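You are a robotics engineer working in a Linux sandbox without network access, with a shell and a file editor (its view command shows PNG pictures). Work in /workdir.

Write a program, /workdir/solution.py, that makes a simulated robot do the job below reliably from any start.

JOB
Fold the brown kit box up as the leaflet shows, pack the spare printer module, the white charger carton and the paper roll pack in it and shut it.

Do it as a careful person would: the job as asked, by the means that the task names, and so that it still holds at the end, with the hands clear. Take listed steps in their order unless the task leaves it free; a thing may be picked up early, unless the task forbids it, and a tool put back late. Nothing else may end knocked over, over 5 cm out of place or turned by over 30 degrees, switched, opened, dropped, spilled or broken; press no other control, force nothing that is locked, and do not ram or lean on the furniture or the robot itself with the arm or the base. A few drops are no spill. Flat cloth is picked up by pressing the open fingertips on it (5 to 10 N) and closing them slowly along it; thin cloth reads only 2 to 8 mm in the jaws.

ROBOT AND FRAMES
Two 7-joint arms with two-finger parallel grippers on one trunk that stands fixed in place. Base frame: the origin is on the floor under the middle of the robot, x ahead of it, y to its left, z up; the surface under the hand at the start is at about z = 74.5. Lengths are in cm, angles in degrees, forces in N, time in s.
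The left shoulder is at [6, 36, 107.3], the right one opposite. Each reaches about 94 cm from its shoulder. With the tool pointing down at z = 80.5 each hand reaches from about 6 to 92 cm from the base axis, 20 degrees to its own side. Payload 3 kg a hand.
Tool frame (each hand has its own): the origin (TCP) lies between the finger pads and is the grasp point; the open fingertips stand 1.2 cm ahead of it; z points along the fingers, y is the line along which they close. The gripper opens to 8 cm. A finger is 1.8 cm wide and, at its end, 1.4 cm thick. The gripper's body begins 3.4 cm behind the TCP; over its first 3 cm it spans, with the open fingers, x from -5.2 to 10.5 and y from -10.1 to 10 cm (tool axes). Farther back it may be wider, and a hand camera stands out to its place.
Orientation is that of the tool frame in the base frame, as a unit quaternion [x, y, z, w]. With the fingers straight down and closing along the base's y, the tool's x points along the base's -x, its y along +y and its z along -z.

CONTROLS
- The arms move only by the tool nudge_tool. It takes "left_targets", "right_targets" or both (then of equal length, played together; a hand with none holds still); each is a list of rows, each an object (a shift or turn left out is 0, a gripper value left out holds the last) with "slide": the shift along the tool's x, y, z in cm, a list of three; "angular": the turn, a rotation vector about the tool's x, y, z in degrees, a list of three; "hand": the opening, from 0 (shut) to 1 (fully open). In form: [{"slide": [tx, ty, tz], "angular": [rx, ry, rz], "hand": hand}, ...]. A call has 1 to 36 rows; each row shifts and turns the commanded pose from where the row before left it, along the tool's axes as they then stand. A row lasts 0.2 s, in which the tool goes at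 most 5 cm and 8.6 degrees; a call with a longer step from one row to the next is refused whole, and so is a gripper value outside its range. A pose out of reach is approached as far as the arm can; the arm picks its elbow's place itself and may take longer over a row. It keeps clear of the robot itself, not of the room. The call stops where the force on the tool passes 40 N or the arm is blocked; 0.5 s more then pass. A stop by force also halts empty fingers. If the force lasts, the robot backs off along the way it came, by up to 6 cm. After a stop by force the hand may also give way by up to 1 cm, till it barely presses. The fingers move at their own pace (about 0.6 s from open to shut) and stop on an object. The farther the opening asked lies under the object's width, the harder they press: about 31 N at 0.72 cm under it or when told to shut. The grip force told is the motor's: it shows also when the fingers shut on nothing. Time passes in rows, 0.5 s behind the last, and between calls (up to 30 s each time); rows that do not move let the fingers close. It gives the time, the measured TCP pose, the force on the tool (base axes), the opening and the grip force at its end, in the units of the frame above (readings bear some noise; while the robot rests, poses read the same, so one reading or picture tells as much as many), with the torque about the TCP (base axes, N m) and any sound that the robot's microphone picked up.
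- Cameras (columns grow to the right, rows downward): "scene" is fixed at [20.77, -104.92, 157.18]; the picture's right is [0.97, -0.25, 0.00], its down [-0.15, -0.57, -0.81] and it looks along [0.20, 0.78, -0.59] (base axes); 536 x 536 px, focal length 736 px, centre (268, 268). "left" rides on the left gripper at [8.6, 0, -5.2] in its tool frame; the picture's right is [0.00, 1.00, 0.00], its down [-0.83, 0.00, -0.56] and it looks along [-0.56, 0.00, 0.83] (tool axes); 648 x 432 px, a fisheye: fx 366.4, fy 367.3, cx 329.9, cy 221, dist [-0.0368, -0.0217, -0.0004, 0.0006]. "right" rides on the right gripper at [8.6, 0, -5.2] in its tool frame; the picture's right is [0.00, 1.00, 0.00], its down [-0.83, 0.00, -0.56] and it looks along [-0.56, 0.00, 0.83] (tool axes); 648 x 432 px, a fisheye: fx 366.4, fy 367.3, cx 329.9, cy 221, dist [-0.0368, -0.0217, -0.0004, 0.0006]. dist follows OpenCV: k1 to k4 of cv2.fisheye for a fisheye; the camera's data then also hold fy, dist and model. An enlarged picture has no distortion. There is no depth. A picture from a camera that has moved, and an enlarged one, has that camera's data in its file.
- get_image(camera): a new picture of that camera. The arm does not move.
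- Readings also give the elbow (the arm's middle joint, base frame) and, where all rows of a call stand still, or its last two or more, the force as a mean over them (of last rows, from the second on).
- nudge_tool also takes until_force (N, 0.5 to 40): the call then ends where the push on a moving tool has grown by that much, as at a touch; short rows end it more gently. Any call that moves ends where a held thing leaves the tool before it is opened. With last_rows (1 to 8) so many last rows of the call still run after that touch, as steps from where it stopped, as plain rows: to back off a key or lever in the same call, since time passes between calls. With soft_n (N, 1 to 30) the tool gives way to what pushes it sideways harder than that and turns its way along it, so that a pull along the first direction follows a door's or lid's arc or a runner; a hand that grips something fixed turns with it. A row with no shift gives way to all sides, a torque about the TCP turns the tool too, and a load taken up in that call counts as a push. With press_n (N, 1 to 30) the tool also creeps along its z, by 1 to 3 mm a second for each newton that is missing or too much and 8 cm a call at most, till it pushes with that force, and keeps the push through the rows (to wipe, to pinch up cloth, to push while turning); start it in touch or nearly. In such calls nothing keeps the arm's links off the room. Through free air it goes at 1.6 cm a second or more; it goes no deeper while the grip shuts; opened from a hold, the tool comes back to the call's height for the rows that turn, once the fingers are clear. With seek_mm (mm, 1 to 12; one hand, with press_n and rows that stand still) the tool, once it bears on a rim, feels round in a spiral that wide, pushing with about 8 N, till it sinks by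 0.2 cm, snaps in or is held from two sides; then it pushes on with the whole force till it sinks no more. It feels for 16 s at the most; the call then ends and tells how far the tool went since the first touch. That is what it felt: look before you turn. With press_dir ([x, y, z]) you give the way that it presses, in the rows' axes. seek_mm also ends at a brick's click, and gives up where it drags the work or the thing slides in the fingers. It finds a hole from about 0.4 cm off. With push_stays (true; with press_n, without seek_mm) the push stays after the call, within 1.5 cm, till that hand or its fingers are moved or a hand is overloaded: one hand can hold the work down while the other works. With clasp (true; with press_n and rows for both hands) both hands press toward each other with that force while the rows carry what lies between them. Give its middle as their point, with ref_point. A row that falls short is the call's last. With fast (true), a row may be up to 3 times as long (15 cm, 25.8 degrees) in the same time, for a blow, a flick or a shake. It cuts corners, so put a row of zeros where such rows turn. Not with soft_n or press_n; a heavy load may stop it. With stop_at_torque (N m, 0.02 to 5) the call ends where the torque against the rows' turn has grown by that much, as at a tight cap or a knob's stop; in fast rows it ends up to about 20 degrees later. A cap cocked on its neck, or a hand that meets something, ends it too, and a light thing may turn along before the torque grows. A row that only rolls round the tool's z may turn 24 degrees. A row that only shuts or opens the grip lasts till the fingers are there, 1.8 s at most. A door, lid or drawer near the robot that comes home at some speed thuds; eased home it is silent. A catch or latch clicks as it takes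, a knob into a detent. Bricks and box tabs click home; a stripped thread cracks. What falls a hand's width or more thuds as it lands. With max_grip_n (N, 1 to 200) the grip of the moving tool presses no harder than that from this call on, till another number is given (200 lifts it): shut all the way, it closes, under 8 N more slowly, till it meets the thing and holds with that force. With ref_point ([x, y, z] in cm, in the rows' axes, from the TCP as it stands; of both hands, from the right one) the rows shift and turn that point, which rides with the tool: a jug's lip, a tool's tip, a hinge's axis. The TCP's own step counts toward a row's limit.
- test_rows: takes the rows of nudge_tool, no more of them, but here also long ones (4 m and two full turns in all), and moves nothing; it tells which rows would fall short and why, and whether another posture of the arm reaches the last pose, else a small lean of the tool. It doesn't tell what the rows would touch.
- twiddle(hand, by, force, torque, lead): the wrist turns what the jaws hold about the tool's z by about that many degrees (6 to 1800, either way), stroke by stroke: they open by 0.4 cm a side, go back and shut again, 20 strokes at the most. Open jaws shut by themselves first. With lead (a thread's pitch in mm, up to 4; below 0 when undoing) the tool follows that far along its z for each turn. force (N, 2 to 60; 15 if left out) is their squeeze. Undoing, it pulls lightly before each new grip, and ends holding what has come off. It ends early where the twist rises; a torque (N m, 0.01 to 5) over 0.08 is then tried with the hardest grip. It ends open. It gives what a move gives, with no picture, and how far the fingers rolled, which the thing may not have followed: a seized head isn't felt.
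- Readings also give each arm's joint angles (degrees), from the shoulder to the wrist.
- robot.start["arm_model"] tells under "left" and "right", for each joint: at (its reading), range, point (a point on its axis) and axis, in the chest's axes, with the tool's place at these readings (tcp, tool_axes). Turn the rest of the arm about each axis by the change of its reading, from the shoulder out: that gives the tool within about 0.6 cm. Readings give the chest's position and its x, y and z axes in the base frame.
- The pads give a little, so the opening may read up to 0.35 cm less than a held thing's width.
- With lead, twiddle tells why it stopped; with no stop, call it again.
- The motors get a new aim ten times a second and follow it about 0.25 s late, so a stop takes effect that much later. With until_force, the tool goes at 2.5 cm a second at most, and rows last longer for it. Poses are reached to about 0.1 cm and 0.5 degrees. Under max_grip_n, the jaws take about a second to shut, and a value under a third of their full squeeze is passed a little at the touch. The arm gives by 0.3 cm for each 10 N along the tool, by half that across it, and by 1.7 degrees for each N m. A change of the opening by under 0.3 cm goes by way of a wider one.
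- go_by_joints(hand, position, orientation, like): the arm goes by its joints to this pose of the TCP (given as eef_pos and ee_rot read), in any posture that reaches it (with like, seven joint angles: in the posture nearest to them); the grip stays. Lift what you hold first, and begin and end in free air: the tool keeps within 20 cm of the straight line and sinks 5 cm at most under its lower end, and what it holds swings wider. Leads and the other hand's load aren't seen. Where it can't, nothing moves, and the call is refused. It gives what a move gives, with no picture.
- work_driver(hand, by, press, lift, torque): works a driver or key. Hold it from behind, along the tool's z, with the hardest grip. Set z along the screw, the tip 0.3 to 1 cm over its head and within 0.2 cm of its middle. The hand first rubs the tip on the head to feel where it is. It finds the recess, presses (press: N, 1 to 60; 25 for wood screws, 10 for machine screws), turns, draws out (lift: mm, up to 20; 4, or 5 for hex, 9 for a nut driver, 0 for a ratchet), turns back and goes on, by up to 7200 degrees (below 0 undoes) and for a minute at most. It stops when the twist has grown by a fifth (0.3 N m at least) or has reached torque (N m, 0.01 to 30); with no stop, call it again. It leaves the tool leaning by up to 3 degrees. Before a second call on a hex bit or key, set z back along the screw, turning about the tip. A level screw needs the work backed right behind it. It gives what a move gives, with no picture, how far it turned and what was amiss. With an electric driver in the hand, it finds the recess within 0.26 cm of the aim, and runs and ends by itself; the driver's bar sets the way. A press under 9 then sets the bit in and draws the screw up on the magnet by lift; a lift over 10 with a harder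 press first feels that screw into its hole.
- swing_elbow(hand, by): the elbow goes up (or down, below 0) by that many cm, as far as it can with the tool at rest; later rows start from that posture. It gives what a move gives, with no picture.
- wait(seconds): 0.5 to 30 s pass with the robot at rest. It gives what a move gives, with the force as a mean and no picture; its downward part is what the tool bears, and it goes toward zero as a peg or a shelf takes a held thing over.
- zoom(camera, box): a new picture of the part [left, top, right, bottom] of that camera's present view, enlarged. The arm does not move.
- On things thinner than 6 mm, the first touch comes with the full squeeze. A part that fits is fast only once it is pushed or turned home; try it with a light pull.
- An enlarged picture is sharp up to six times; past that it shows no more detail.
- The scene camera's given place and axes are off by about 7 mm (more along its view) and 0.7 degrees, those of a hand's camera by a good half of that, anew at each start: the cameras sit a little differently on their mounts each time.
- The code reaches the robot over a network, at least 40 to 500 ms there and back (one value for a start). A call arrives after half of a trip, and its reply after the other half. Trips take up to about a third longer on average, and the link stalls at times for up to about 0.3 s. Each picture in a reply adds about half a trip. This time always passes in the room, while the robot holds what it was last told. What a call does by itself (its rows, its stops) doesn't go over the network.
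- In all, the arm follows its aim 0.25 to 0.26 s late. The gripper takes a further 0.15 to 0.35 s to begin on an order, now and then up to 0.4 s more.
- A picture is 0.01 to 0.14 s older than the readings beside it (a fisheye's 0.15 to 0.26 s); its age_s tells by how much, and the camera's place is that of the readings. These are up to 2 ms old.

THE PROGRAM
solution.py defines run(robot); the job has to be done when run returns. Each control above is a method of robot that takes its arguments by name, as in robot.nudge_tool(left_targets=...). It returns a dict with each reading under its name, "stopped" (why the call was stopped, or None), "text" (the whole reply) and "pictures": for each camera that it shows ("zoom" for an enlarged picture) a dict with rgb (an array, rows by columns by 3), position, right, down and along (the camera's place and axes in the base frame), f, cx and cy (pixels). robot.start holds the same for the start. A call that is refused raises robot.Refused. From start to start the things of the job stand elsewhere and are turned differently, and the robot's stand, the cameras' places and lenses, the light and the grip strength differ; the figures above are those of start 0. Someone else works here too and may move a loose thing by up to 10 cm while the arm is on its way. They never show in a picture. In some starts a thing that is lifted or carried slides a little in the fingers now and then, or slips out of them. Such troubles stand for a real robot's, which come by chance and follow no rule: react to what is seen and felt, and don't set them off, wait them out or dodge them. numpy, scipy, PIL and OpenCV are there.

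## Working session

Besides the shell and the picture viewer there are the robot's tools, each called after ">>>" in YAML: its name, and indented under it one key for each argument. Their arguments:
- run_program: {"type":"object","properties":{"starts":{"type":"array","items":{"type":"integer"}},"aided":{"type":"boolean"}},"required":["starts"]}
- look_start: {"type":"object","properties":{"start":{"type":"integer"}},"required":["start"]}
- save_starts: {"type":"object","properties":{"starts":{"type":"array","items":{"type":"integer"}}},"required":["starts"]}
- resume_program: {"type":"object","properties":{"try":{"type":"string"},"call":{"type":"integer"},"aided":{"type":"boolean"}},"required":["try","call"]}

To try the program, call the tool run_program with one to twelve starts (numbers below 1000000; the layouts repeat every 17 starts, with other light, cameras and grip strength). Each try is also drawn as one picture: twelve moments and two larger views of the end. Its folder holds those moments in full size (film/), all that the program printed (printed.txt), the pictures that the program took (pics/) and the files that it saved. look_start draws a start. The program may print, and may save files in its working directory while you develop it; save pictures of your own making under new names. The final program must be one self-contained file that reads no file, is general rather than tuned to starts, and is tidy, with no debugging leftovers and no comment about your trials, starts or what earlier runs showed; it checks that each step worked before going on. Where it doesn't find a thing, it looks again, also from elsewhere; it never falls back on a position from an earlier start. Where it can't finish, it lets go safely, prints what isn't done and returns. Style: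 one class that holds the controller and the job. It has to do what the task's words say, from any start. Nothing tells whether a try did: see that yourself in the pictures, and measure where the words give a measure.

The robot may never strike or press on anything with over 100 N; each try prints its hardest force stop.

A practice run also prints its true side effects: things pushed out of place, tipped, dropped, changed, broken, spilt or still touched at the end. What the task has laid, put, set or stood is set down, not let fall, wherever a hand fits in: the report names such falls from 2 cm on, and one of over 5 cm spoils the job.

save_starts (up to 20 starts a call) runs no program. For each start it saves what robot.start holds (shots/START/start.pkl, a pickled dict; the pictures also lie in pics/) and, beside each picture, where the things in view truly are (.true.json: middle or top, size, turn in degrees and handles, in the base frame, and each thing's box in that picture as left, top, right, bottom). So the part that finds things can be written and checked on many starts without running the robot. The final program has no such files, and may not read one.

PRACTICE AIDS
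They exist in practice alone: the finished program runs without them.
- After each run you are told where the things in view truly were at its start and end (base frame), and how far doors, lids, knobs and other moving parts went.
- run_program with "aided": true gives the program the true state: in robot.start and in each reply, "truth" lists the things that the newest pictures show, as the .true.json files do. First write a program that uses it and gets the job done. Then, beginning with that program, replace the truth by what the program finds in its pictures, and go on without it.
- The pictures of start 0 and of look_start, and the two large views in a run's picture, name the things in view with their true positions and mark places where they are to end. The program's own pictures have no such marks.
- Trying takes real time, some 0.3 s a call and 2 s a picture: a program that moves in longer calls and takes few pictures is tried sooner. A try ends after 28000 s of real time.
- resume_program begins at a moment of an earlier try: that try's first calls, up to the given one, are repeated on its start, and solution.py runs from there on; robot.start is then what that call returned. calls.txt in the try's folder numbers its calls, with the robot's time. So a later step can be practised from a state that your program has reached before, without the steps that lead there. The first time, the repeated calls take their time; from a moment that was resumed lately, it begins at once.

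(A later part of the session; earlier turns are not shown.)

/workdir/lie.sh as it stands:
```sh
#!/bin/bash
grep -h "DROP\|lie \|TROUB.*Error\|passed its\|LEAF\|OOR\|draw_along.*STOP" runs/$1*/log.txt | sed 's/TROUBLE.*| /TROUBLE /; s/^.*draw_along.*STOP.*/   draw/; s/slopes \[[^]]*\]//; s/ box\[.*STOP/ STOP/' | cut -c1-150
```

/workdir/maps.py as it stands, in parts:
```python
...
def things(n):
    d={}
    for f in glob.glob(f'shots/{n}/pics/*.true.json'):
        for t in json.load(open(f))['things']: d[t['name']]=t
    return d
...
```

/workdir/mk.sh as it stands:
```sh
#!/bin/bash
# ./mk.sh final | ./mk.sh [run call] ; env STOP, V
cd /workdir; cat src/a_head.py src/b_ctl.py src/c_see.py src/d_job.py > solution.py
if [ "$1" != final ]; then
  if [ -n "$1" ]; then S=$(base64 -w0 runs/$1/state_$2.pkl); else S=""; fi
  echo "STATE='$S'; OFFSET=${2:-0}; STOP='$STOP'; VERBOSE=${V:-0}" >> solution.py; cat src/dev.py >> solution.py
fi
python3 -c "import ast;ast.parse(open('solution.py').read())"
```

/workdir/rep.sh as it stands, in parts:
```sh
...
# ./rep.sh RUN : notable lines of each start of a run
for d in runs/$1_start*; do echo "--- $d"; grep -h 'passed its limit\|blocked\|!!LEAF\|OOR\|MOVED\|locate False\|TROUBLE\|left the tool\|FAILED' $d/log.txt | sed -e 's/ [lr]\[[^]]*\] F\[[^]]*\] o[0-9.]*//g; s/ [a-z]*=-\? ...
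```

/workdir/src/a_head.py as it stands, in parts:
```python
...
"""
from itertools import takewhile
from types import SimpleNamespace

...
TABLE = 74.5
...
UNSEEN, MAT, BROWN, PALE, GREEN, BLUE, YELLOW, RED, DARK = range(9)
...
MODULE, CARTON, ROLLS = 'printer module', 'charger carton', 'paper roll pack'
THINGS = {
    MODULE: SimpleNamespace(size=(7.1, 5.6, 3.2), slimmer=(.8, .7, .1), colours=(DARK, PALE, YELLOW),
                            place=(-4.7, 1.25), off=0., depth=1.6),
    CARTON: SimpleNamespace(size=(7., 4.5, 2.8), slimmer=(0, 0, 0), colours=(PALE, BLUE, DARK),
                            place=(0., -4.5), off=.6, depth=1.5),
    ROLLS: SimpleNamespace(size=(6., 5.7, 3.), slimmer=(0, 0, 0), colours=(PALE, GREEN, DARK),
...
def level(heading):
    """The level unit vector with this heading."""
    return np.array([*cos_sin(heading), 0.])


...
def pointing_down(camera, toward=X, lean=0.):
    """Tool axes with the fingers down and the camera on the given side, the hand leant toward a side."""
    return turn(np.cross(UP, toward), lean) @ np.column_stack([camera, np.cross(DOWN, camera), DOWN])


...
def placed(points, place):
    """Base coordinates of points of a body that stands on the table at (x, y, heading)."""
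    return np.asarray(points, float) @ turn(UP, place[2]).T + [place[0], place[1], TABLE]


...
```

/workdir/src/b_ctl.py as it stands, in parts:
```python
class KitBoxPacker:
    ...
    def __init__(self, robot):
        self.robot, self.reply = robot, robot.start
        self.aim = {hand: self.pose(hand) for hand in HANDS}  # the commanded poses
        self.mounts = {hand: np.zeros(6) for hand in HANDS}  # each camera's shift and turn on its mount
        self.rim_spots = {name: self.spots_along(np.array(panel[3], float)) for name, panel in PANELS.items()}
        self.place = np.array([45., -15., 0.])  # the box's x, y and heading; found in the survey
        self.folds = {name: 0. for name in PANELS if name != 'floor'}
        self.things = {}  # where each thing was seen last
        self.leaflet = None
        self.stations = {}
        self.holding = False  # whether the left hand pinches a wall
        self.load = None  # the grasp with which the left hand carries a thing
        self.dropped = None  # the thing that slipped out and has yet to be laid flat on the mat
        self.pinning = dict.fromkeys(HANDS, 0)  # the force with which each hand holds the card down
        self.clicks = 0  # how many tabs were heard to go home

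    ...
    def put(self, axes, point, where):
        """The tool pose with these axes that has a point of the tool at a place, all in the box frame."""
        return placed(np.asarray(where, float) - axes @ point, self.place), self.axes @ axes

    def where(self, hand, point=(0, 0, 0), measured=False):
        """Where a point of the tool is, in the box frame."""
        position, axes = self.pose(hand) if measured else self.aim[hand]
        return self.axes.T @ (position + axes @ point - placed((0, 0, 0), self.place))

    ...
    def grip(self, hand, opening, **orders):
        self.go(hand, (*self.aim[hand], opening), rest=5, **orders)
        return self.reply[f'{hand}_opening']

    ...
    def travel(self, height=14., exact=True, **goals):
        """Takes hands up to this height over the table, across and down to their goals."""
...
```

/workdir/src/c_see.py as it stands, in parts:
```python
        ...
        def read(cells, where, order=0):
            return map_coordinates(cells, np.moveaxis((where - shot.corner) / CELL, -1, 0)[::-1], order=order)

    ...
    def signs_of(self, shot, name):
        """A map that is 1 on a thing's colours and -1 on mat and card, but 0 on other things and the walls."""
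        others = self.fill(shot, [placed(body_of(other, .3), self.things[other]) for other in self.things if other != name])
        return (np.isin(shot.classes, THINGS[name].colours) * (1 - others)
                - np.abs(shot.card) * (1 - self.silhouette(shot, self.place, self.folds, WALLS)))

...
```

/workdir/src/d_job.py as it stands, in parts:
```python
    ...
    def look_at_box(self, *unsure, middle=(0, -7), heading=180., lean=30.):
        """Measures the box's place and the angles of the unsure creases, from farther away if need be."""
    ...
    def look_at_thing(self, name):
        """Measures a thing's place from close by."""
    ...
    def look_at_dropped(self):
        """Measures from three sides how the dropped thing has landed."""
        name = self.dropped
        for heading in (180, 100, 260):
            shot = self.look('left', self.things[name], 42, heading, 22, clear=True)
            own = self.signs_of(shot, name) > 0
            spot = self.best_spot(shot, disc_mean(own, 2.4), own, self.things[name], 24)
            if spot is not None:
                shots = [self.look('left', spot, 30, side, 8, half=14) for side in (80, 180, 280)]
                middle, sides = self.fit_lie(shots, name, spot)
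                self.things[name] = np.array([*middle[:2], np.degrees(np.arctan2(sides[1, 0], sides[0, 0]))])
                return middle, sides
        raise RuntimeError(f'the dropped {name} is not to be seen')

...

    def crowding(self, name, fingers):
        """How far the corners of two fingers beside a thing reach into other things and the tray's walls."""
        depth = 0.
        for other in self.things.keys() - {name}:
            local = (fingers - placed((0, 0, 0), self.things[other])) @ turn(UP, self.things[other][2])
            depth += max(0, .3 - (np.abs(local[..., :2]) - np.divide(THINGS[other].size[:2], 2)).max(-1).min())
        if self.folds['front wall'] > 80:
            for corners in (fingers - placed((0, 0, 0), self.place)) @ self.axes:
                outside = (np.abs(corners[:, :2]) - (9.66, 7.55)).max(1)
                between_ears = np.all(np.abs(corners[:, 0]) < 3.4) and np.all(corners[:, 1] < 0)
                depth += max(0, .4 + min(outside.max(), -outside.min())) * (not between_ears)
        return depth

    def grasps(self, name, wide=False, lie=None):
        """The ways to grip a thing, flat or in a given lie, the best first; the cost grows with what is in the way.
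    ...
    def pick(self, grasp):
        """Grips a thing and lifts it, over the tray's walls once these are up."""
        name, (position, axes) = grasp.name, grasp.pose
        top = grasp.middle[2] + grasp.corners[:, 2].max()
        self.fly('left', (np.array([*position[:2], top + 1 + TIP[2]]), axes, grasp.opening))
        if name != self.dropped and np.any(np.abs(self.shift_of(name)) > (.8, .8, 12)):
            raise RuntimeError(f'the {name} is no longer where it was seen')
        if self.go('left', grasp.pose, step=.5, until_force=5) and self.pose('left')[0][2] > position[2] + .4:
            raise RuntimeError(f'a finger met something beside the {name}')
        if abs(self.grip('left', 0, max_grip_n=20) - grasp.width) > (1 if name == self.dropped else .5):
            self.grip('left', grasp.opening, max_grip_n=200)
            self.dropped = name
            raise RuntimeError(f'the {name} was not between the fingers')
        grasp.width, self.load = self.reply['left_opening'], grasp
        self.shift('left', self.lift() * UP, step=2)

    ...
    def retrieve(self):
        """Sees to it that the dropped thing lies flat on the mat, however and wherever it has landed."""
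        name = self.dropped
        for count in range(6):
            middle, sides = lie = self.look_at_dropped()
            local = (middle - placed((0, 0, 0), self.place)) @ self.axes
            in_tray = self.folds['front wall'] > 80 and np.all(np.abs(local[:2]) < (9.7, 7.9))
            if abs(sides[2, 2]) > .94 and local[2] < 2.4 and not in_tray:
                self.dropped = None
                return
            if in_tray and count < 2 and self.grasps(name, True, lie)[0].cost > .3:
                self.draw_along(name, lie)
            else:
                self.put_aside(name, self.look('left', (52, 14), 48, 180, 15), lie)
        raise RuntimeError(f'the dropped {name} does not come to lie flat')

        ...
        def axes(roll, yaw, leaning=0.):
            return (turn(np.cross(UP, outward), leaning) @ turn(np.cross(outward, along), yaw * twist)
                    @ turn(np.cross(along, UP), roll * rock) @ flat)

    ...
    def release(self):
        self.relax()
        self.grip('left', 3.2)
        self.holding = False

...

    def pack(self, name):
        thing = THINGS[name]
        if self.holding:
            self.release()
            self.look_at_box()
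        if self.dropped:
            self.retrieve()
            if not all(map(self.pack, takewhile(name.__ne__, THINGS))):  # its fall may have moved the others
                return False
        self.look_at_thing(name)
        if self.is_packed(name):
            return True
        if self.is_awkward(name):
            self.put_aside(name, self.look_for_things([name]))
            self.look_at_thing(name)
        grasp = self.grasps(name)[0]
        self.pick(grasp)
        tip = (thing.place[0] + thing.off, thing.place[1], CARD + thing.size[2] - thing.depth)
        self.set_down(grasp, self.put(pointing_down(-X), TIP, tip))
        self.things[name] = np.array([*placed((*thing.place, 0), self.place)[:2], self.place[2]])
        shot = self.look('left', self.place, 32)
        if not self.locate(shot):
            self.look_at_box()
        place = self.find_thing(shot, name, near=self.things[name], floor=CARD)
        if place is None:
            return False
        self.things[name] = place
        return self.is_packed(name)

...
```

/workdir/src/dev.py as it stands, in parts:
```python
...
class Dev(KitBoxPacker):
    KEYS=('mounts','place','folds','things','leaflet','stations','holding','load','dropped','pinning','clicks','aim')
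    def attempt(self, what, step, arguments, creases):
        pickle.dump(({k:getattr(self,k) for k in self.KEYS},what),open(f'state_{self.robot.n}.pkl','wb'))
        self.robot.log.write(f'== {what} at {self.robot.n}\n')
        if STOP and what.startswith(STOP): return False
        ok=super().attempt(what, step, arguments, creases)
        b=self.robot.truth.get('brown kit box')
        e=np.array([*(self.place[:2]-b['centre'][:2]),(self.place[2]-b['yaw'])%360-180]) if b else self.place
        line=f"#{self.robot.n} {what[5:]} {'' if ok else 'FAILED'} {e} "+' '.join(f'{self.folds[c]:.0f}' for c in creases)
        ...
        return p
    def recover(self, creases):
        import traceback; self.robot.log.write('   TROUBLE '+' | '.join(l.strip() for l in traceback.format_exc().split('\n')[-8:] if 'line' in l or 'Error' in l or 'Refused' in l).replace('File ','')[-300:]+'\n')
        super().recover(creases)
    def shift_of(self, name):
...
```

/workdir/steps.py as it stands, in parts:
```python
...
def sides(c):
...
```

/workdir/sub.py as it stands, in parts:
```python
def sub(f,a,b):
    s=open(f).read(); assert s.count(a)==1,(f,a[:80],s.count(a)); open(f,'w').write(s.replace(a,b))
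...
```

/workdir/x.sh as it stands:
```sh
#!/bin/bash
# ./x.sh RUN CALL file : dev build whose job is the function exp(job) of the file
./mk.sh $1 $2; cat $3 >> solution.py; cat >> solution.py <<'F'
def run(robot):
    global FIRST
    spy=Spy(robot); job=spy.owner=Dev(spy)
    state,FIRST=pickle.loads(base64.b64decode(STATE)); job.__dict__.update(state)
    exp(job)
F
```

```bash
cd /workdir && ./lie.sh 082; grep -n "find printer\|find charger\|#5[4-9][0-9] .*MOVED\|#4[0-9][0-9] .*MOVED" runs/082_start43/log.txt | cut -c1-220 | head -50
```

```text
== DROP printer module (-4.7, 4.5) 0
   lie module [-4.17  3.64  2.34] tilt 29 h 171  cost 0.9 | err [0.2 0.1 0.1] tilt 26 yaw 171 [74.0, 79.4]
   draw
   lie module [-3.03  3.67  2.38] tilt 29 h 173  cost 0.0 | err [0.2 0.1 0.2] tilt 26 yaw 173 [74.0, 79.4]
   lie module [ 5.72 21.69  1.55] tilt 2 h 179  cost 0.0 | err [ 0.2 -0.  -0. ] tilt 0 yaw 179 [74.5, 77.7]
== DROP printer module (0, 17) 60
   lie module [ 0.91 15.94  3.12] tilt 36 h 1  cost 0.2 | err [ 0.2 -0.  -0.2] tilt 41 yaw 3 [73.7, 82.0]
   lie module [ 6.73 22.08  1.94] tilt 23 h 10  cost 0.1 | err [ 0.2 -0.4  0. ] tilt 26 yaw 7 [73.7, 79.1]
   lie module [ 6.94 22.23  1.76] tilt 15 h 180  cost 0.0 | err [ 0.1 -0.3 -0.1] tilt 26 yaw 0 [73.7, 79.1]
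== DROP charger carton (0, 6.5) 0
   lie carton [-0.57  4.57  3.05] tilt 88 h 160  cost 0.0 | err [-0.1  0.1  0.6] tilt 90 yaw 160 [74.8, 79.3]
   lie carton [ 6.48 20.74  1.5 ] tilt 1 h 0  cost 0.0 | err [0.1 0.  0.1] tilt 180 yaw 0 [74.5, 77.3]
== DROP charger carton (0, 1) 0
   lie carton [-0.73  3.83  3.15] tilt 62 h 156  cost 0.0 | err [-0.   0.   0.3] tilt 120 yaw 157 [74.8, 80.1]
   lie carton [ 6.58 21.6   1.49] tilt 1 h 180  cost 0.0 | err [ 0.1 -0.   0.1] tilt 180 yaw 179 [74.5, 77.3]
   TROUBLE RuntimeError: the charger carton met something on its way down
   TROUBLE RuntimeError: the charger carton met something on its way down
   TROUBLE RuntimeError: the charger carton met something on its way down
   TROUBLE RuntimeError: the charger carton met something on its way down
   TROUBLE RuntimeError: the charger carton met something on its way down
== DROP paper roll pack (5, 7) 0
   lie l pack [5.07 5.65 3.54] tilt 86 h 180  cost 1.1 | err [  7.9 -12.6   2. ] tilt 0 yaw 88 [74.5, 77.5]
   draw
   lie l pack [6.09 4.82 3.54] tilt 85 h 1  cost 0.3 | err [  8.9 -13.5   2. ] tilt 0 yaw 88 [74.5, 77.5]
   TROUBLE RuntimeError: the paper roll pack met something on its way down
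   lie l pack [-4.82 -3.74  2.61] tilt 28 h 52  cost 0.4 | err [ -2.3 -23.2   1.1] tilt 0 yaw 88 [74.5, 77.5]
   draw
   lie l pack [-4.38 -3.93  2.6 ] tilt 34 h 52  cost 0.2 | err [ -1.9 -23.3   1.1] tilt 0 yaw 88 [74.5, 77.5]
   TROUBLE RuntimeError: the paper roll pack was not between the fingers
10:   find printer module [61.98 18.9  81.65] true [([61.7, 18.9, 76.1], -98.0, 0)]
78:   find printer module [57.22 19.5   0.03] true [([57.0, 19.5, 76.1], 179.0, 0)]
153:   find printer module [58.58 19.97 -1.16] true [([58.4, 20.3, 76.4], 180.0, 26)]
170:   find printer module [ 45.52  -0.31 180.1 ] true [([45.4, 0.1, 76.7], 176.0, 26)]
175:   find charger carton [ 72.05  18.98 179.15] true [([72.0, 19.0, 75.9], 180.0, 0)]
184:#433 993 grip:310<drop:1636 l[0.13 6.53 9.1 ] F[-0.2 -0.1  0. ] o7.98 box[-0.  -0.1  0.1] -0 fw=90 iw=96 lbe=84 llw=91 ls=90 l=5 lf=57 rbe=87 rfe=90 rlw=93 rs=90 wt=84 MOVED r module[-0.2 -1.1 -0.3]t0 MOVED r carton[
214:#460 1055 grip:310<set_down:932 l[ 6.31 21.72  4.  ] F[-0.  -0.1  0.1] o7.58 box[0.  0.1 0.1] -0 fw=90 iw=96 lbe=84 lfe=90 llw=91 ls=90 l=5 lf=57 rbe=87 rfe=90 rlw=93 rs=90 wt=84 MOVED r carton[-0.1 -1.9 -1.2]t180
229:   find charger carton [57.85 18.48  0.01] true [([57.8, 18.5, 75.9], 180.0, 180)]
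238:#480 1096 grip:310<drop:1636 l[-0.08  0.99  9.26] F[ 0.   0.1 -0.1] o7.98 box[0.  0.1 0.1] -0 fw=90 iw=96 lbe=84 lfe=90 llw=91 ls=90 l=5 lf=57 rbe=87 rfe=90 rlw=93 rs=90 wt=84 MOVED r carton[ 0.2  2.8 -5.1]t120
282:   find charger carton [58.01 19.39 -0.28] true [([58.0, 19.4, 75.9], 179.0, 180)]
309:   find charger carton [ 57.96  19.41 180.24] true [([57.9, 19.4, 75.9], 179.0, 180)]
336:   find charger carton [58.14 19.32 -0.22] true [([58.1, 19.3, 75.9], 180.0, 180)]
363:   find charger carton [58.15 19.36 -0.47] true [([58.1, 19.4, 75.9], 179.0, 180)]
390:   find charger carton [ 57.94  19.28 179.78] true [([57.8, 19.3, 75.9], 179.0, 180)]
```

View /workdir/runs/082_start43/film.png

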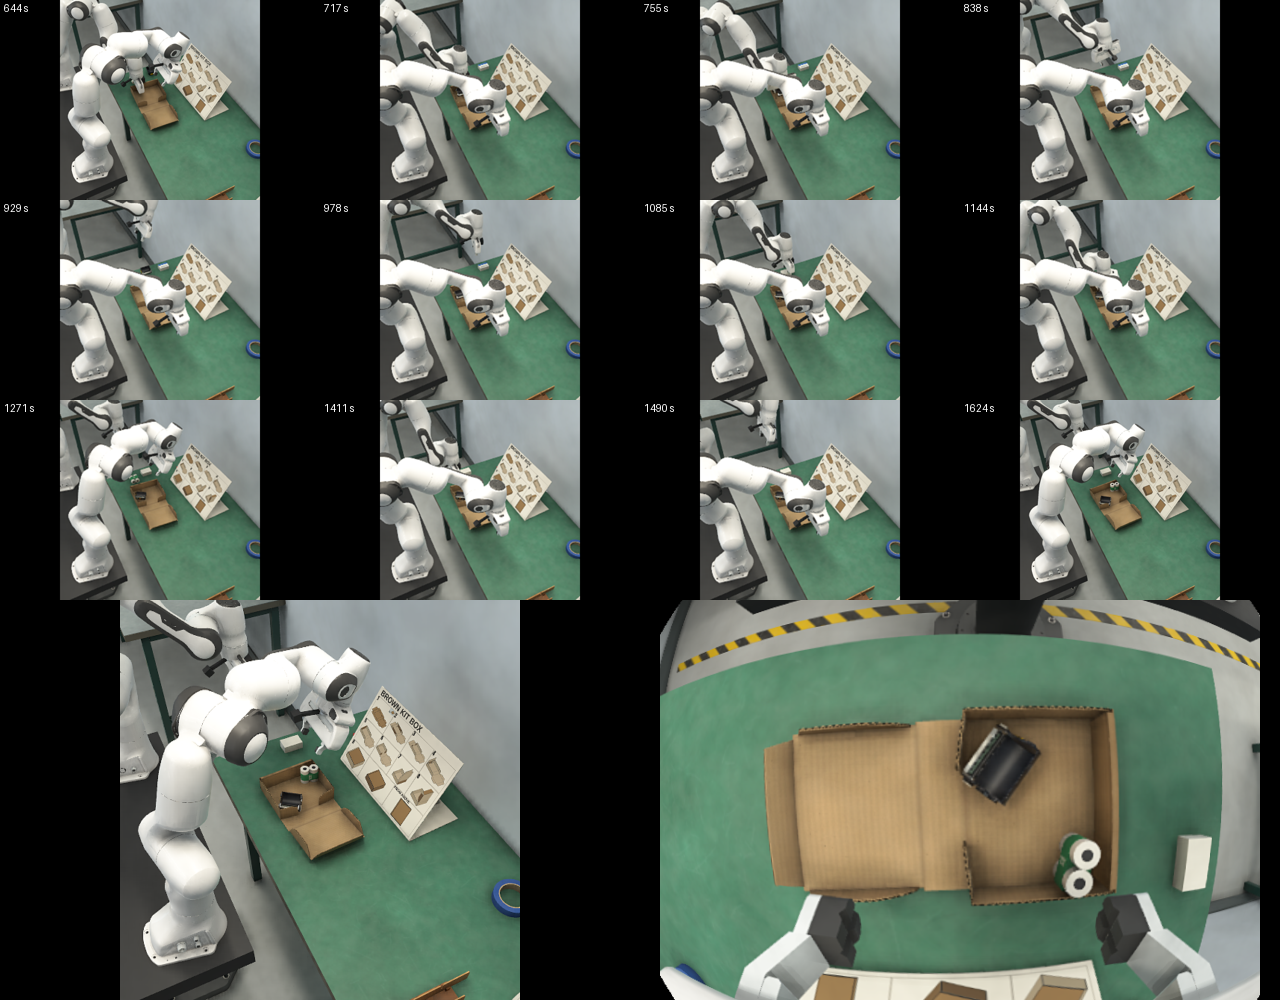

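```bash
cd /workdir && sed -n '184p;238p' runs/082_start43/log.txt | grep -o "MOVED.*"; awk '/DROP paper roll/{f=1} f' runs/082_start43/log.txt | sed -e 's/ [a-z]*=-\?[0-9]*//g; s/box\[[^]]*\] -\?[0-9]*//' | cut -c1-210 | sed -n 8,75p
```

```text
MOVED r module[-0.2 -1.1 -0.3]t0 MOVED r carton[ 0.  -2.3 -5.4]t90
MOVED r carton[ 0.2  2.8 -5.1]t120
   shift paper roll pack [ 0.24 -0.03 -1.42] true [array([-0.13,  0.03])]
#637 1414 pick:905<drop:1633 l[-3.35 17.65  2.09] F[ 0.  -0.1 -1.4] o7.29 
#638 1417 grip:310<pick:907 l[-3.34 17.64  2.11] F[-0.1 -0.1  0. ] o5.64 
#639 1418 pick:912<drop:1633 l[-3.19 17.6   8.63] F[ 0.3 -0.5 -0.8] o5.64 
#640 1420 drop:1635<exp:1650 l[5.32 7.09 8.58] F[ 0.3 -0.4 -0.4] o5.64 
#641 1423 grip:310<drop:1636 l[5.31 7.1  8.58] F[-0.1 -0.1 -0.2] o7.96 
   TROUBLE 
#642 1424 unpin:378<let_go:399 l[5.15 7.02 9.51] F[-0.9  0.  -0.2] o7.96 
#643 1425 let_go:400<recover:1522 l[ 5.16  7.01 14.53] F[ 0.3 -0.1  0.1] o7.96 
#644 1428 let_go:401<recover:1522 l[-8.34 31.39 25.94] F[-0.1  0.8  0. ] o7.96 r[ -2.98 -46.59  25.97] F[-0.1 -0.   0.1] o8.01 
#645 1432 look:736<look_at_box:747 l[-7.95 31.23 25.95] F[-0.2  0.   0. ] o7.96 r[ 2.   -6.67 28.9 ] F[0.1 0.4 0. ] o8.01 
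#646 0 shoot:410<look:738 
   locate True [50.08 -1.78 -3.76] share 1.00
#647 1436 look:736<look_at_dropped:828 l[ 2.54  7.07 32.99] F[ 0.3  0.1 -0.1] o7.96 r[ -2.92 -46.67  26.07] F[ 0.1 -0.5 -0. ] o8.01 
#648 0 shoot:410<look:738 
#649 1441 look:736<look_at_dropped:832 l[ 7.92 10.33 20.59] F[ 0.3 -0.2 -0.2] o7.96 
#650 0 shoot:410<look:738 
#651 1446 look:736<look_at_dropped:832 l[ 2.06  4.74 20.49] F[-0.1 -0.1 -0.2] o7.96 
#652 0 shoot:410<look:738 
#653 1450 look:736<look_at_dropped:832 l[ 8.66 -0.39 20.65] F[0.3 0.2 0.4] o7.96 
#654 0 shoot:410<look:738 
   lie l pack [5.07 5.65 3.54] tilt 86 h 180 slopes [-0.    1.    0.06] cost 1.1 | err [  7.9 -12.6   2. ] tilt 0 yaw 88 [74.5, 77.5]
#655 1458 draw_along:973<retrieve:989 l[5.13 5.58 9.62] F[-0.   0.2  0.2] o0.01 
#656 1458 draw_along:973<retrieve:989 l[5.02 5.69 9.01] F[ 0.2 -0.4  0.6] o0.01 
#657 1461 draw_along:974<retrieve:989 l[5.04 5.75 7.21] F[-0.9  0.   0.1] o0.01  STOP stopped in row 8 (left hand): the force on the tool changed by as much as was asked; the commanded pose now lies on the row'
#658 1463 draw_along:975<retrieve:989 l[6.09 4.79 7.22] F[-0.9  1.9  3.9] o0.01 
#659 1465 draw_along:976<retrieve:989 l[ 6.12  4.84 13.09] F[0.8 0.5 0. ] o0.01 
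#660 1468 look:736<look_at_dropped:828 l[ 2.05  5.82 33.2 ] F[-0.3 -0.6  0.4] o7.98 r[ -2.98 -46.57  26.04] F[-0.4 -0.1  0.1] o8.01 
#661 1469 untwist:351<look:737 
#662 0 shoot:410<look:738 
#663 1474 look:736<look_at_dropped:832 l[ 9.25  9.59 20.6 ] F[-0.   0.4  0.1] o7.98 
#664 0 shoot:410<look:738 
#665 1478 look:736<look_at_dropped:832 l[ 3.31  3.94 20.57] F[ 0.   0.1 -0.2] o7.98 
#666 0 shoot:410<look:738 
#667 1483 look:736<look_at_dropped:832 l[ 9.94 -1.04 20.42] F[0.  0.3 0.3] o7.98 
#668 0 shoot:410<look:738 
   lie l pack [6.09 4.82 3.54] tilt 85 h 1 slopes [ 0.06  1.   -0.08] cost 0.3 | err [  8.9 -13.5   2. ] tilt 0 yaw 88 [74.5, 77.5]
#669 1490 look:736<retrieve:991 l[-7.93 15.43 38.02] F[-0.3  0.  -0.1] o7.98 
#670 1492 untwist:351<look:737 
#671 0 shoot:410<look:738 
#672 1496 pick:902<put_aside:962 l[5.95 4.74 9.41] F[0.6 0.4 0.1] o7.59 
#673 1497 pick:902<put_aside:962 l[6.12 4.8  8.82] F[ 0.1 -0.4  0.3] o7.59 
#674 1500 pick:905<put_aside:962 l[6.2  4.8  4.46] F[-0.7 -0.2 -0.2] o7.59 
#675 1506 grip:310<pick:907 l[6.22 4.83 4.48] F[-0.4  0.1  2.5] o6.22 
#676 1508 pick:912<put_aside:962 l[ 6.16  4.87 10.68] F[-0.2  0.5 -2.5] o6.17 
#677 1508 set_down:921<put_aside:963 l[ 6.15  4.86 10.72] F[-0.   0.1 -1.9] o6.17 
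#678 1511 set_down:924<put_aside:963 l[-2.38 22.19 10.85] F[-0.   0.3 -1. ] o6.13 
#679 1512 set_down:927<put_aside:963 l[-2.61 22.16 10.38] F[ 0.7  0.2 -0.3] o6.12 
#680 1514 set_down:928<put_aside:963 l[-2.55 22.18  9.68] F[ 1.   0.2 -0.9] o6.1  STOP stopped in row 4 (left hand): the force on the tool changed by as much as was asked; the commanded pose now lies on the row
   TROUBLE "solution.py", line 963, in put_aside | "solution.py", line 930, in set_down | raise RuntimeError(f'the {grasp.name} met something on its way down') | RuntimeError: the paper roll pack met something 
#681 1514 set_down:921<let_go:388 l[-2.62 22.15 10.67] F[ 0.4 -0.1 -1.7] o6.1 
#682 1517 set_down:924<let_go:388 l[ 6.02  4.77 10.67] F[ 0.4 -0.6 -1.6] o6.05 
#683 1518 set_down:927<let_go:388 l[ 6.11  4.87 10.4 ] F[-0.2 -0.7 -1.8] o6.03 
#684 1523 set_down:928<let_go:388 l[6.14 4.78 4.8 ] F[-0.5  0.6 -0.8] o6.03  STOP stopped in row 22 (left hand): the force on the tool changed by as much as was asked; the commanded pose now lies on the row's l
#685 1525 grip:310<set_down:932 l[6.15 4.78 4.8 ] F[-0.   0.2 -0.1] o6.83 
#686 1527 set_down:933<let_go:388 l[ 5.95  4.9  11.83] F[-0.6 -0.8 -0.7] o6.83 
#687 1528 unpin:378<let_go:399 l[ 6.11  4.89 12.71] F[-0.7 -0.3  0.4] o6.83 
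#688 1529 let_go:400<recover:1522 l[ 6.04  4.79 17.74] F[-0.4  0.2 -0.2] o6.83 
#689 1533 let_go:401<recover:1522 l[-8.43 31.2  25.99] F[-0.4  0.2 -0.6] o6.83 r[ -2.99 -46.53  25.93] F[0.1 0.2 0.2] o8.01 
#690 1537 look:736<look_at_box:747 l[-8.06 31.26 25.98] F[ 0.2 -0.1  0.3] o6.83 r[ 2.15 -6.91 29.13] F[-0.1  0.5  0.2] o8.01 
#691 0 shoot:410<look:738 
   locate True [49.94 -3.14  2.41] share 1.00
#692 1541 look:736<look_at_dropped:828 l[ 3.95  5.69 33.05] F[ 0.  -0.3  0.1] o8.02 r[ -7.95 -44.56  26.12] F[-0.3 -0.3  0.1] o8.01 
#693 0 shoot:410<look:738 
#694 1546 look:736<look_at_dropped:832 l[-3.67 -0.61 20.58] F[ 0.2 -0.2 -0.2] o8.02 
#695 0 shoot:410<look:738 
#696 1550 look:736<look_at_dropped:832 l[-10.3   -5.69  20.5 ] F[-0.3 -0.1 -0.3] o8.02 
#697 0 shoot:410<look:738 
```

```bash
cd /workdir && cat sub.py && cat > e1.py <<'E'
exec(open('sub.py').read())
sub(J,'''    def crowding(self, name, fingers):
''','''    def is_in_tray(self, name):
        local = (self.things[name][:2] - self.place[:2]) @ self.axes[:2, :2]
        return self.folds['front wall'] > 80 and np.all(np.abs(local) < (9.7, 7.9))

    def crowding(self, name, fingers):
''')
sub(J,'''                depth += max(0, .4 + min(outside.max(), -outside.min())) * (not between_ears)
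''','''                depth += max(0, .4 + (outside.max() if self.is_in_tray(name) else -outside.min())) * (not between_ears)
''')
sub(J,'''            local = (middle - placed((0, 0, 0), self.place)) @ self.axes
            in_tray = self.folds['front wall'] > 80 and np.all(np.abs(local[:2]) < (9.7, 7.9))
            if abs(sides[2, 2]) > .94 and local[2] < 2.4 and not in_tray:
                self.dropped = None
                return
            if in_tray and count < 2 and''','''            if abs(sides[2, 2]) > .94 and middle[2] < TABLE + 2.4 and not self.is_in_tray(name):
                self.dropped = None
                return
            if self.is_in_tray(name) and count < 3 and''')
sub(J,'''            own = self.signs_of(shot, name) > 0
''','''            own = (self.signs_of(shot, name) > 0) & ((shot.classes == DARK) == (name == MODULE))
''')
sub(J,'''    def pack(self, name):
        thing = THINGS[name]
        if self.holding:
            self.release()
            self.look_at_box()
        if self.dropped:
            self.retrieve()
            if not all(map(self.pack, takewhile(name.__ne__, THINGS))):  # its fall may have moved the others
                return False
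        self.look_at_thing(name)
''','''    def pack(self, last):
        """Packs the things in their order as far as this one; after a mishap each is looked at again."""
        if self.holding:
            self.release()
            self.look_at_box()
        if self.dropped:
            self.retrieve()
        while last not in self.packed:
            name = list(THINGS)[len(self.packed)]
            if not self.stow(name):
                return False
            self.packed.append(name)
        return True

    def stow(self, name):
        """Puts a thing in its place in the tray unless it lies there; tells whether it is seen there."""
        thing = THINGS[name]
        self.look_at_thing(name)
''')
sub(J,'''    def recover(self, creases):
''','''    def recover(self, creases):
        self.packed = []
''')
sub(A,'from itertools import takewhile\n','')
sub(B,'''        self.pinning = dict''','''        self.packed = []  # the things that were seen in their places since the last mishap
        self.pinning = dict''')
sub('src/dev.py',"'dropped','pinning'","'dropped','packed','pinning'")
E
python3 e1.py && cat > x1.py <<'E'
def drop(job,name,where,lean=0,heading=180):
    job.robot.log.write(f'== DROP {name} {where} {lean}\n')
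    job.look_at_thing(name); g=job.grasps(name)[0]; job.pick(g)
    z=job.where('left')[2]
    job.travel(0.,left=job.put(pointing_down(level(heading),level(heading),-lean),np.zeros(3),(*where,z-(3 if lean else 0))))
    try: job.grip('left',8)
    except RuntimeError: pass
    job.recover(())
    n=job.robot.n
    ok=job.attempt('pack',job.pack,(name,),())
    print(name,where,lean,ok,job.robot.n-n)
    return ok
def exp(job):
    job.release(); job.look_at_box()
    for name,cases in PLAN:
        if not cases: job.attempt('pack',job.pack,(name,),())
        for case in cases:
            if not drop(job,name,*case): return
PLAN=[(MODULE,[]),(CARTON,[((-1,1),)]),(ROLLS,[((5,7),),((3,0),),((7,4),0,120)])]
E
./x.sh 078_start43 275 x1.py
```

```text
def sub(f,a,b):
    s=open(f).read(); assert s.count(a)==1,(f,a[:80],s.count(a)); open(f,'w').write(s.replace(a,b))
def between(f,a,b,new):
    s=open(f).read(); assert s.count(a)==1,(f,a,s.count(a)); i=s.index(a); j=s.index(b,i); open(f,'w').write(s[:i]+new+s[j:])
A,B,S,J='src/a_head.py','src/b_ctl.py','src/c_see.py','src/d_job.py'
```

>>> resume_program:
  try: "078_start43"
  call: 275
  aided: true

```text
start 43: the program crashed; ended at 1067 s after 198 calls; force stops 0; side effects: none; picture: runs/083_start43/film.png
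truly, at the start (base frame, cm): brown kit box middle [44.1, -21.1, 74.6], turned -180.0 degrees; spare printer module middle [61.7, 18.9, 76.1], turned -98.0 degrees; brown kit box inside top [44.1, -21.2, 74.8], turned -180.0 degrees; white charger carton middle [56.8, 3.1, 75.9], turned 105.0 degrees; paper roll pack middle [48.2, 13.7, 76.0], turned 115.0 degrees; brown kit box back wall middle [44.1, -31.5, 74.6], turned to -0.0 degrees (shut 90.0, open 0.0); brown kit box left back ear middle [56.3, -31.5, 74.6], turned to 0.0 degrees (shut 90.0, open 0.0); brown kit box left side middle [56.4, -21.1, 74.6], turned to 0.0 degrees (shut 90.0, open 0.0); brown kit box lid middle [44.1, -41.5, 74.6], turned to 0.0 degrees (shut 90.0, open 0.0); brown kit box left lid wing middle [55.3, -41.8, 74.6], turned to 0.0 degrees (shut 90.0, open 0.0); brown kit box right back ear middle [31.9, -31.5, 74.6], turned to 0.0 degrees (shut 90.0, open 0.0); brown kit box right side middle [31.9, -21.1, 74.6], turned to 0.0 degrees (shut 90.0, open 0.0); brown kit box right lid wing middle [33.0, -41.8, 74.6], turned to 0.0 degrees (shut 90.0, open 0.0); brown kit box front wall middle [44.1, -10.6, 74.6], turned to -0.0 degrees (shut 90.0, open 0.0); brown kit box lid flap middle [44.1, -51.0, 74.6], turned to 0.0 degrees (shut 90.0, open 0.0); brown kit box left front ear middle [56.3, -10.6, 74.6], turned to -0.0 degrees (shut 90.0, open 0.0)
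truly, at the end (base frame, cm): brown kit box middle [50.1, -1.4, 74.6], turned 177.0 degrees; spare printer module middle [45.5, -0.2, 76.4], turned 177.0 degrees; brown kit box inside top [50.1, -1.6, 74.8], turned 177.0 degrees; white charger carton middle [49.7, -6.0, 76.2], turned 177.0 degrees; paper roll pack middle [55.0, -0.6, 76.3], turned -94.0 degrees; brown kit box left side middle [59.8, -1.9, 77.2], turned to 89.9 degrees (shut 90.0, open 0.0); brown kit box inner wall middle [50.5, 5.8, 77.3], turned to 95.5 degrees (shut 90.0, open 0.0); brown kit box front wall middle [50.5, 6.5, 77.2], turned to 89.5 degrees (shut 90.0, open 0.0); brown kit box wall top middle [50.5, 6.2, 79.8], turned to 83.7 degrees (shut 90.0, open 0.0); brown kit box left back ear middle [56.5, -9.6, 77.2], turned to 84.3 degrees (shut 90.0, open 0.0); brown kit box back wall middle [49.5, -11.9, 74.7], turned to 0.1 degrees (shut 90.0, open 0.0); brown kit box right front ear middle [43.8, 6.5, 77.2], turned to 89.6 degrees (shut 90.0, open 0.0); brown kit box right back ear middle [42.9, -8.8, 77.2], turned to 86.9 degrees (shut 90.0, open 0.0); brown kit box right side middle [40.5, -0.9, 77.2], turned to 90.0 degrees (shut 90.0, open 0.0); brown kit box left lid wing middle [58.2, -22.4, 77.3], turned to 91.3 degrees (shut 90.0, open 0.0); brown kit box lid middle [49.0, -21.8, 75.4], turned to 5.4 degrees (shut 90.0, open 0.0)
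truly, parts that move: brown kit box back wall turns from 90 (shut) to 0 (open) degrees: -0 at the start, -0 to 0.2 on the way, 0.1 at the end; brown kit box left back ear turns from 90 (shut) to 0 (open) degrees: 0 at the start, 0 to 84.3 on the way, 84.3 at the end; brown kit box left side turns from 90 (shut) to 0 (open) degrees: 0 at the start, 0 to 89.9 on the way, 89.9 at the end; brown kit box lid turns from 90 (shut) to 0 (open) degrees: 0 at the start, 0 to 5.4 on the way, 5.4 at the end; brown kit box left lid wing turns from 90 (shut) to 0 (open) degrees: 0 at the start, 0 to 91.3 on the way, 91.3 at the end; brown kit box right back ear turns from 90 (shut) to 0 (open) degrees: 0 at the start, 0 to 86.9 on the way, 86.9 at the end; brown kit box right side turns from 90 (shut) to 0 (open) degrees: 0 at the start, 0 to 90 on the way, 90 at the end; brown kit box right lid wing turns from 90 (shut) to 0 (open) degrees: 0 at the start, 0 to 93 on the way, 92.9 at the end
charger carton (-1, 1) 0 True 48
paper roll pack (5, 7) 0 True 93
Traceback (most recent call last):
  File "solution.py", line 1665, in run
    exp(job)
    ~~~^^^^^
  File "solution.py", line 1659, in exp
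    if not drop(job,name,*case): return
           ~~~~^^^^^^^^^^^^^^^^
  File "solution.py", line 1644, in drop
    job.look_at_thing(name); g=job.grasps(name)[0]; job.pick(g)
                                                    ~~~~~~~~^^^
  File "solution.py", line 910, in pick
    raise RuntimeError(f'a finger met something beside the {name}')
RuntimeError: a finger met something beside the paper roll pack
```

```bash
cd /workdir && ./lie.sh 083; tail -12 runs/083_start43/log.txt | sed -e 's/ [a-z]*=-\?[0-9]*//g; s/box\[[^]]*\] -\?[0-9]*//' | cut -c1-170; grep -n "find " runs/083_start43/log.txt | cut -c1-150
```

```text
== DROP charger carton (-1, 1) 0
   lie carton [-1.79  1.31  5.09] tilt 5 h 176  cost 0.2 | err [0.1 0.1 0.2] tilt 2 yaw 176 [77.9, 80.9]
   lie carton [ 6.32 22.19  1.43] tilt 0 h 0  cost 0.0 | err [ 0. -0.  0.] tilt 0 yaw 0 [74.5, 77.3]
== DROP paper roll pack (5, 7) 0
   lie l pack [5.29 5.4  3.56] tilt 87 h 4  cost 1.8 | err [0.2 0.3 0.5] tilt 90 yaw 96 [74.8, 80.5]
   draw
   lie l pack [2.41 5.12 3.35] tilt 87 h 3  cost 1.0 | err [0.2 0.3 0.3] tilt 90 yaw 99 [74.8, 80.5]
   draw
   lie l pack [3.77 5.31 3.53] tilt 86 h 4  cost 1.2 | err [0.2 0.3 0.4] tilt 90 yaw 97 [74.8, 80.5]
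   draw
   lie l pack [2.91 5.16 3.45] tilt 86 h 1  cost 0.8 | err [0.2 0.3 0.3] tilt 90 yaw 102 [74.8, 80.5]
   lie l pack [ 6.75 19.77  1.6 ] tilt 1 h 180  cost 0.0 | err [0.1 0.  0.1] tilt 180 yaw 89 [74.5, 77.5]
== DROP paper roll pack (3, 0) 0
   locate True [50.09 -1.49 -3.45] share 1.00
   find paper roll pack [55.14 -0.82 -4.4 ] true [([55.0, -0.8, 76.3], -94.0, 180)]
   #467   [-0.01  0.11 -0.45]  |
== DROP paper roll pack (3, 0) 0
#468 1061 look:736<look_at_thing:814 l[ 5.07  1.1  19.32] F[ 0.2  0.4 -0. ] o7.98 r[ -3.3  -46.78  26.01] F[-0.1 -0.2  0.2] o8.01 
#469 0 shoot:410<look:738 
   find paper roll pack [55.29 -0.83 -4.4 ] true [([55.0, -0.8, 76.3], -94.0, 180)]
#470 1064 pick:906<drop:1644 l[5.25 0.84 5.95] F[-0.3  0.1  0. ] o7.28 
#471 1065 pick:906<drop:1644 l[5.1  1.03 5.13] F[ 0.2 -0.1  0.2] o7.28 
#472 0 shoot:410<shift_of:893 
   shift paper roll pack [0.44 0.03 1.44] true [array([-0.29,  0.03])]
#473 1067 pick:909<drop:1644 l[5.04 1.04 2.98] F[0.4 1.2 0.2] o7.28  STOP stopped in row 6 (left hand): the force on the tool changed by as much as was asked; the command
10:   find printer module [61.99 18.9  81.59] true [([61.7, 18.9, 76.1], -98.0, 0)]
27:   find printer module [ 45.62  -0.29 177.14] true [([45.5, -0.3, 76.4], 176.0, 0)]
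32:   find charger carton [72.07 18.94 -0.87] true [([72.0, 19.0, 75.9], 180.0, 0)]
84:   find printer module [45.78 -0.23  0.12] true [([45.5, -0.3, 76.4], 176.0, 0)]
87:   find charger carton [ 57.82  19.96 180.42] true [([57.8, 20.0, 75.9], -180.0, 0)]
104:   find charger carton [49.66 -6.23 -3.98] true [([49.7, -6.2, 76.2], 176.0, 0)]
109:   find paper roll pack [ 47.98  16.06 180.56] true [([47.8, 16.0, 76.0], 91.0, 0)]
207:   find printer module [45.7  -0.45 -3.73] true [([45.5, -0.4, 76.4], 176.0, 0)]
210:   find charger carton [ 49.87  -6.18 175.82] true [([49.7, -6.2, 76.2], 176.0, 0)]
213:   find paper roll pack [ 58.12  17.52 179.26] true [([58.0, 17.5, 76.0], -91.0, 180)]
230:   find paper roll pack [55.14 -0.82 -4.4 ] true [([55.0, -0.8, 76.3], -94.0, 180)]
235:   find paper roll pack [55.29 -0.83 -4.4 ] true [([55.0, -0.8, 76.3], -94.0, 180)]
```

```bash
cd /workdir && cat > e1.py <<'E'
exec(open('sub.py').read())
sub(J,"depth += max(0, .4 + (outside.max()","depth += max(0, 1 + (outside.max()")
sub(J,'''            raise RuntimeError(f'a finger met something beside the {name}')
''','''            self.dropped = name
            raise RuntimeError(f'a finger met something beside the {name}')
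''')
sub(B,"# the thing that slipped out and has yet to be laid flat on the mat","# the thing that slipped out or eluded the fingers, till it lies flat on the mat")
E
python3 e1.py && cat > x1.py <<'E'
def drop(job,name,where,lean=0,heading=180):
    job.robot.log.write(f'== DROP {name} {where} {lean}\n')
    if job.is_in_tray(name):
        job.dropped=name; n=job.robot.n
        print('fetch',job.attempt('fetch',lambda: job.retrieve() or True,(),()),job.robot.n-n)
    job.look_at_thing(name); g=job.grasps(name)[0]; job.pick(g)
    z=job.where('left')[2]
    job.travel(0.,left=job.put(pointing_down(level(heading),level(heading),-lean),np.zeros(3),(*where,z-(3 if lean else 0))))
    try: job.grip('left',8)
    except RuntimeError: pass
    job.recover(())
    n=job.robot.n
    ok=job.attempt('pack',job.pack,(name,),())
    print(name,where,lean,ok,job.robot.n-n)
    return ok
def exp(job):
    job.release(); job.look_at_box()
    for name,cases in PLAN:
        if not cases: job.attempt('pack',job.pack,(name,),())
        for case in cases:
            if not drop(job,name,*case): return
PLAN=[(MODULE,[((-6,1.5),0,150)]),(CARTON,[((0,-6),)]),(ROLLS,[((2,0),),((7,3),0,120),((5,1.2),)])]
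E
./x.sh 078_start43 275 x1.py
```

```text
(no output)
```

>>> resume_program:
  try: "078_start43"
  call: 275
  aided: true

```text
start 43: the program ran to its end; ended at 1621 s after 421 calls; force stops 0; side effects: none; picture: runs/084_start43/film.png
truly, at the start (base frame, cm): brown kit box middle [44.1, -21.1, 74.6], turned -180.0 degrees; spare printer module middle [61.7, 18.9, 76.1], turned -98.0 degrees; brown kit box inside top [44.1, -21.2, 74.8], turned -180.0 degrees; white charger carton middle [56.8, 3.1, 75.9], turned 105.0 degrees; paper roll pack middle [48.2, 13.7, 76.0], turned 115.0 degrees; brown kit box back wall middle [44.1, -31.5, 74.6], turned to -0.0 degrees (shut 90.0, open 0.0); brown kit box left back ear middle [56.3, -31.5, 74.6], turned to 0.0 degrees (shut 90.0, open 0.0); brown kit box left side middle [56.4, -21.1, 74.6], turned to 0.0 degrees (shut 90.0, open 0.0); brown kit box lid middle [44.1, -41.5, 74.6], turned to 0.0 degrees (shut 90.0, open 0.0); brown kit box left lid wing middle [55.3, -41.8, 74.6], turned to 0.0 degrees (shut 90.0, open 0.0); brown kit box right back ear middle [31.9, -31.5, 74.6], turned to 0.0 degrees (shut 90.0, open 0.0); brown kit box right side middle [31.9, -21.1, 74.6], turned to 0.0 degrees (shut 90.0, open 0.0); brown kit box right lid wing middle [33.0, -41.8, 74.6], turned to 0.0 degrees (shut 90.0, open 0.0); brown kit box front wall middle [44.1, -10.6, 74.6], turned to -0.0 degrees (shut 90.0, open 0.0); brown kit box lid flap middle [44.1, -51.0, 74.6], turned to 0.0 degrees (shut 90.0, open 0.0); brown kit box left front ear middle [56.3, -10.6, 74.6], turned to -0.0 degrees (shut 90.0, open 0.0)
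truly, at the end (base frame, cm): brown kit box middle [50.1, -1.7, 74.6], turned 176.0 degrees; spare printer module middle [44.9, -0.1, 76.4], turned 176.0 degrees; brown kit box inside top [50.1, -1.8, 74.8], turned 176.0 degrees; white charger carton middle [49.6, -6.1, 76.2], turned 176.0 degrees; paper roll pack middle [59.0, 22.0, 76.0], turned 90.0 degrees; brown kit box left back ear middle [56.4, -9.9, 77.2], turned to 84.3 degrees (shut 90.0, open 0.0); brown kit box right back ear middle [42.8, -9.2, 77.2], turned to 81.9 degrees (shut 90.0, open 0.0); brown kit box wall top middle [50.6, 5.9, 79.8], turned to 83.9 degrees (shut 90.0, open 0.0); brown kit box left side middle [59.8, -2.2, 77.2], turned to 89.6 degrees (shut 90.0, open 0.0); brown kit box back wall middle [49.5, -12.1, 74.7], turned to 0.0 degrees (shut 90.0, open 0.0); brown kit box right side middle [40.5, -1.1, 77.2], turned to 90.0 degrees (shut 90.0, open 0.0); brown kit box inner wall middle [50.6, 5.6, 77.3], turned to 95.3 degrees (shut 90.0, open 0.0); brown kit box front wall middle [50.6, 6.3, 77.2], turned to 89.5 degrees (shut 90.0, open 0.0); brown kit box left lid wing middle [58.0, -22.7, 77.3], turned to 91.3 degrees (shut 90.0, open 0.0); brown kit box lid middle [48.9, -22.0, 75.3], turned to 5.2 degrees (shut 90.0, open 0.0); brown kit box right lid wing middle [39.8, -21.6, 77.3], turned to 92.9 degrees (shut 90.0, open 0.0)
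truly, parts that move: brown kit box back wall turns from 90 (shut) to 0 (open) degrees: -0 at the start, -0 to 0.1 on the way, 0 at the end; brown kit box left back ear turns from 90 (shut) to 0 (open) degrees: 0 at the start, 0 to 84.3 on the way, 84.3 at the end; brown kit box left side turns from 90 (shut) to 0 (open) degrees: 0 at the start, 0 to 89.9 on the way, 89.6 at the end; brown kit box lid turns from 90 (shut) to 0 (open) degrees: 0 at the start, 0 to 5.2 on the way, 5.2 at the end; brown kit box left lid wing turns from 90 (shut) to 0 (open) degrees: 0 at the start, 0 to 91.3 on the way, 91.3 at the end; brown kit box right back ear turns from 90 (shut) to 0 (open) degrees: 0 at the start, 0 to 86.9 on the way, 81.9 at the end; brown kit box right side turns from 90 (shut) to 0 (open) degrees: 0 at the start, 0 to 90 on the way, 90 at the end; brown kit box right lid wing turns from 90 (shut) to 0 (open) degrees: 0 at the start, 0 to 93 on the way, 92.9 at the end
printer module (-6, 1.5) 0 True 60
charger carton (0, -6) 0 True 49
paper roll pack (2, 0) 0 True 78
fetch True 30
pack: the paper roll pack was not between the fingers
pack: the paper roll pack was not between the fingers
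pack: the paper roll pack was not between the fingers
pack: the paper roll pack was not between the fingers
pack: the paper roll pack was not between the fingers
#696  FAILED [-0.01 -0.02  0.47] 
paper roll pack (7, 3) 0 False 138
```

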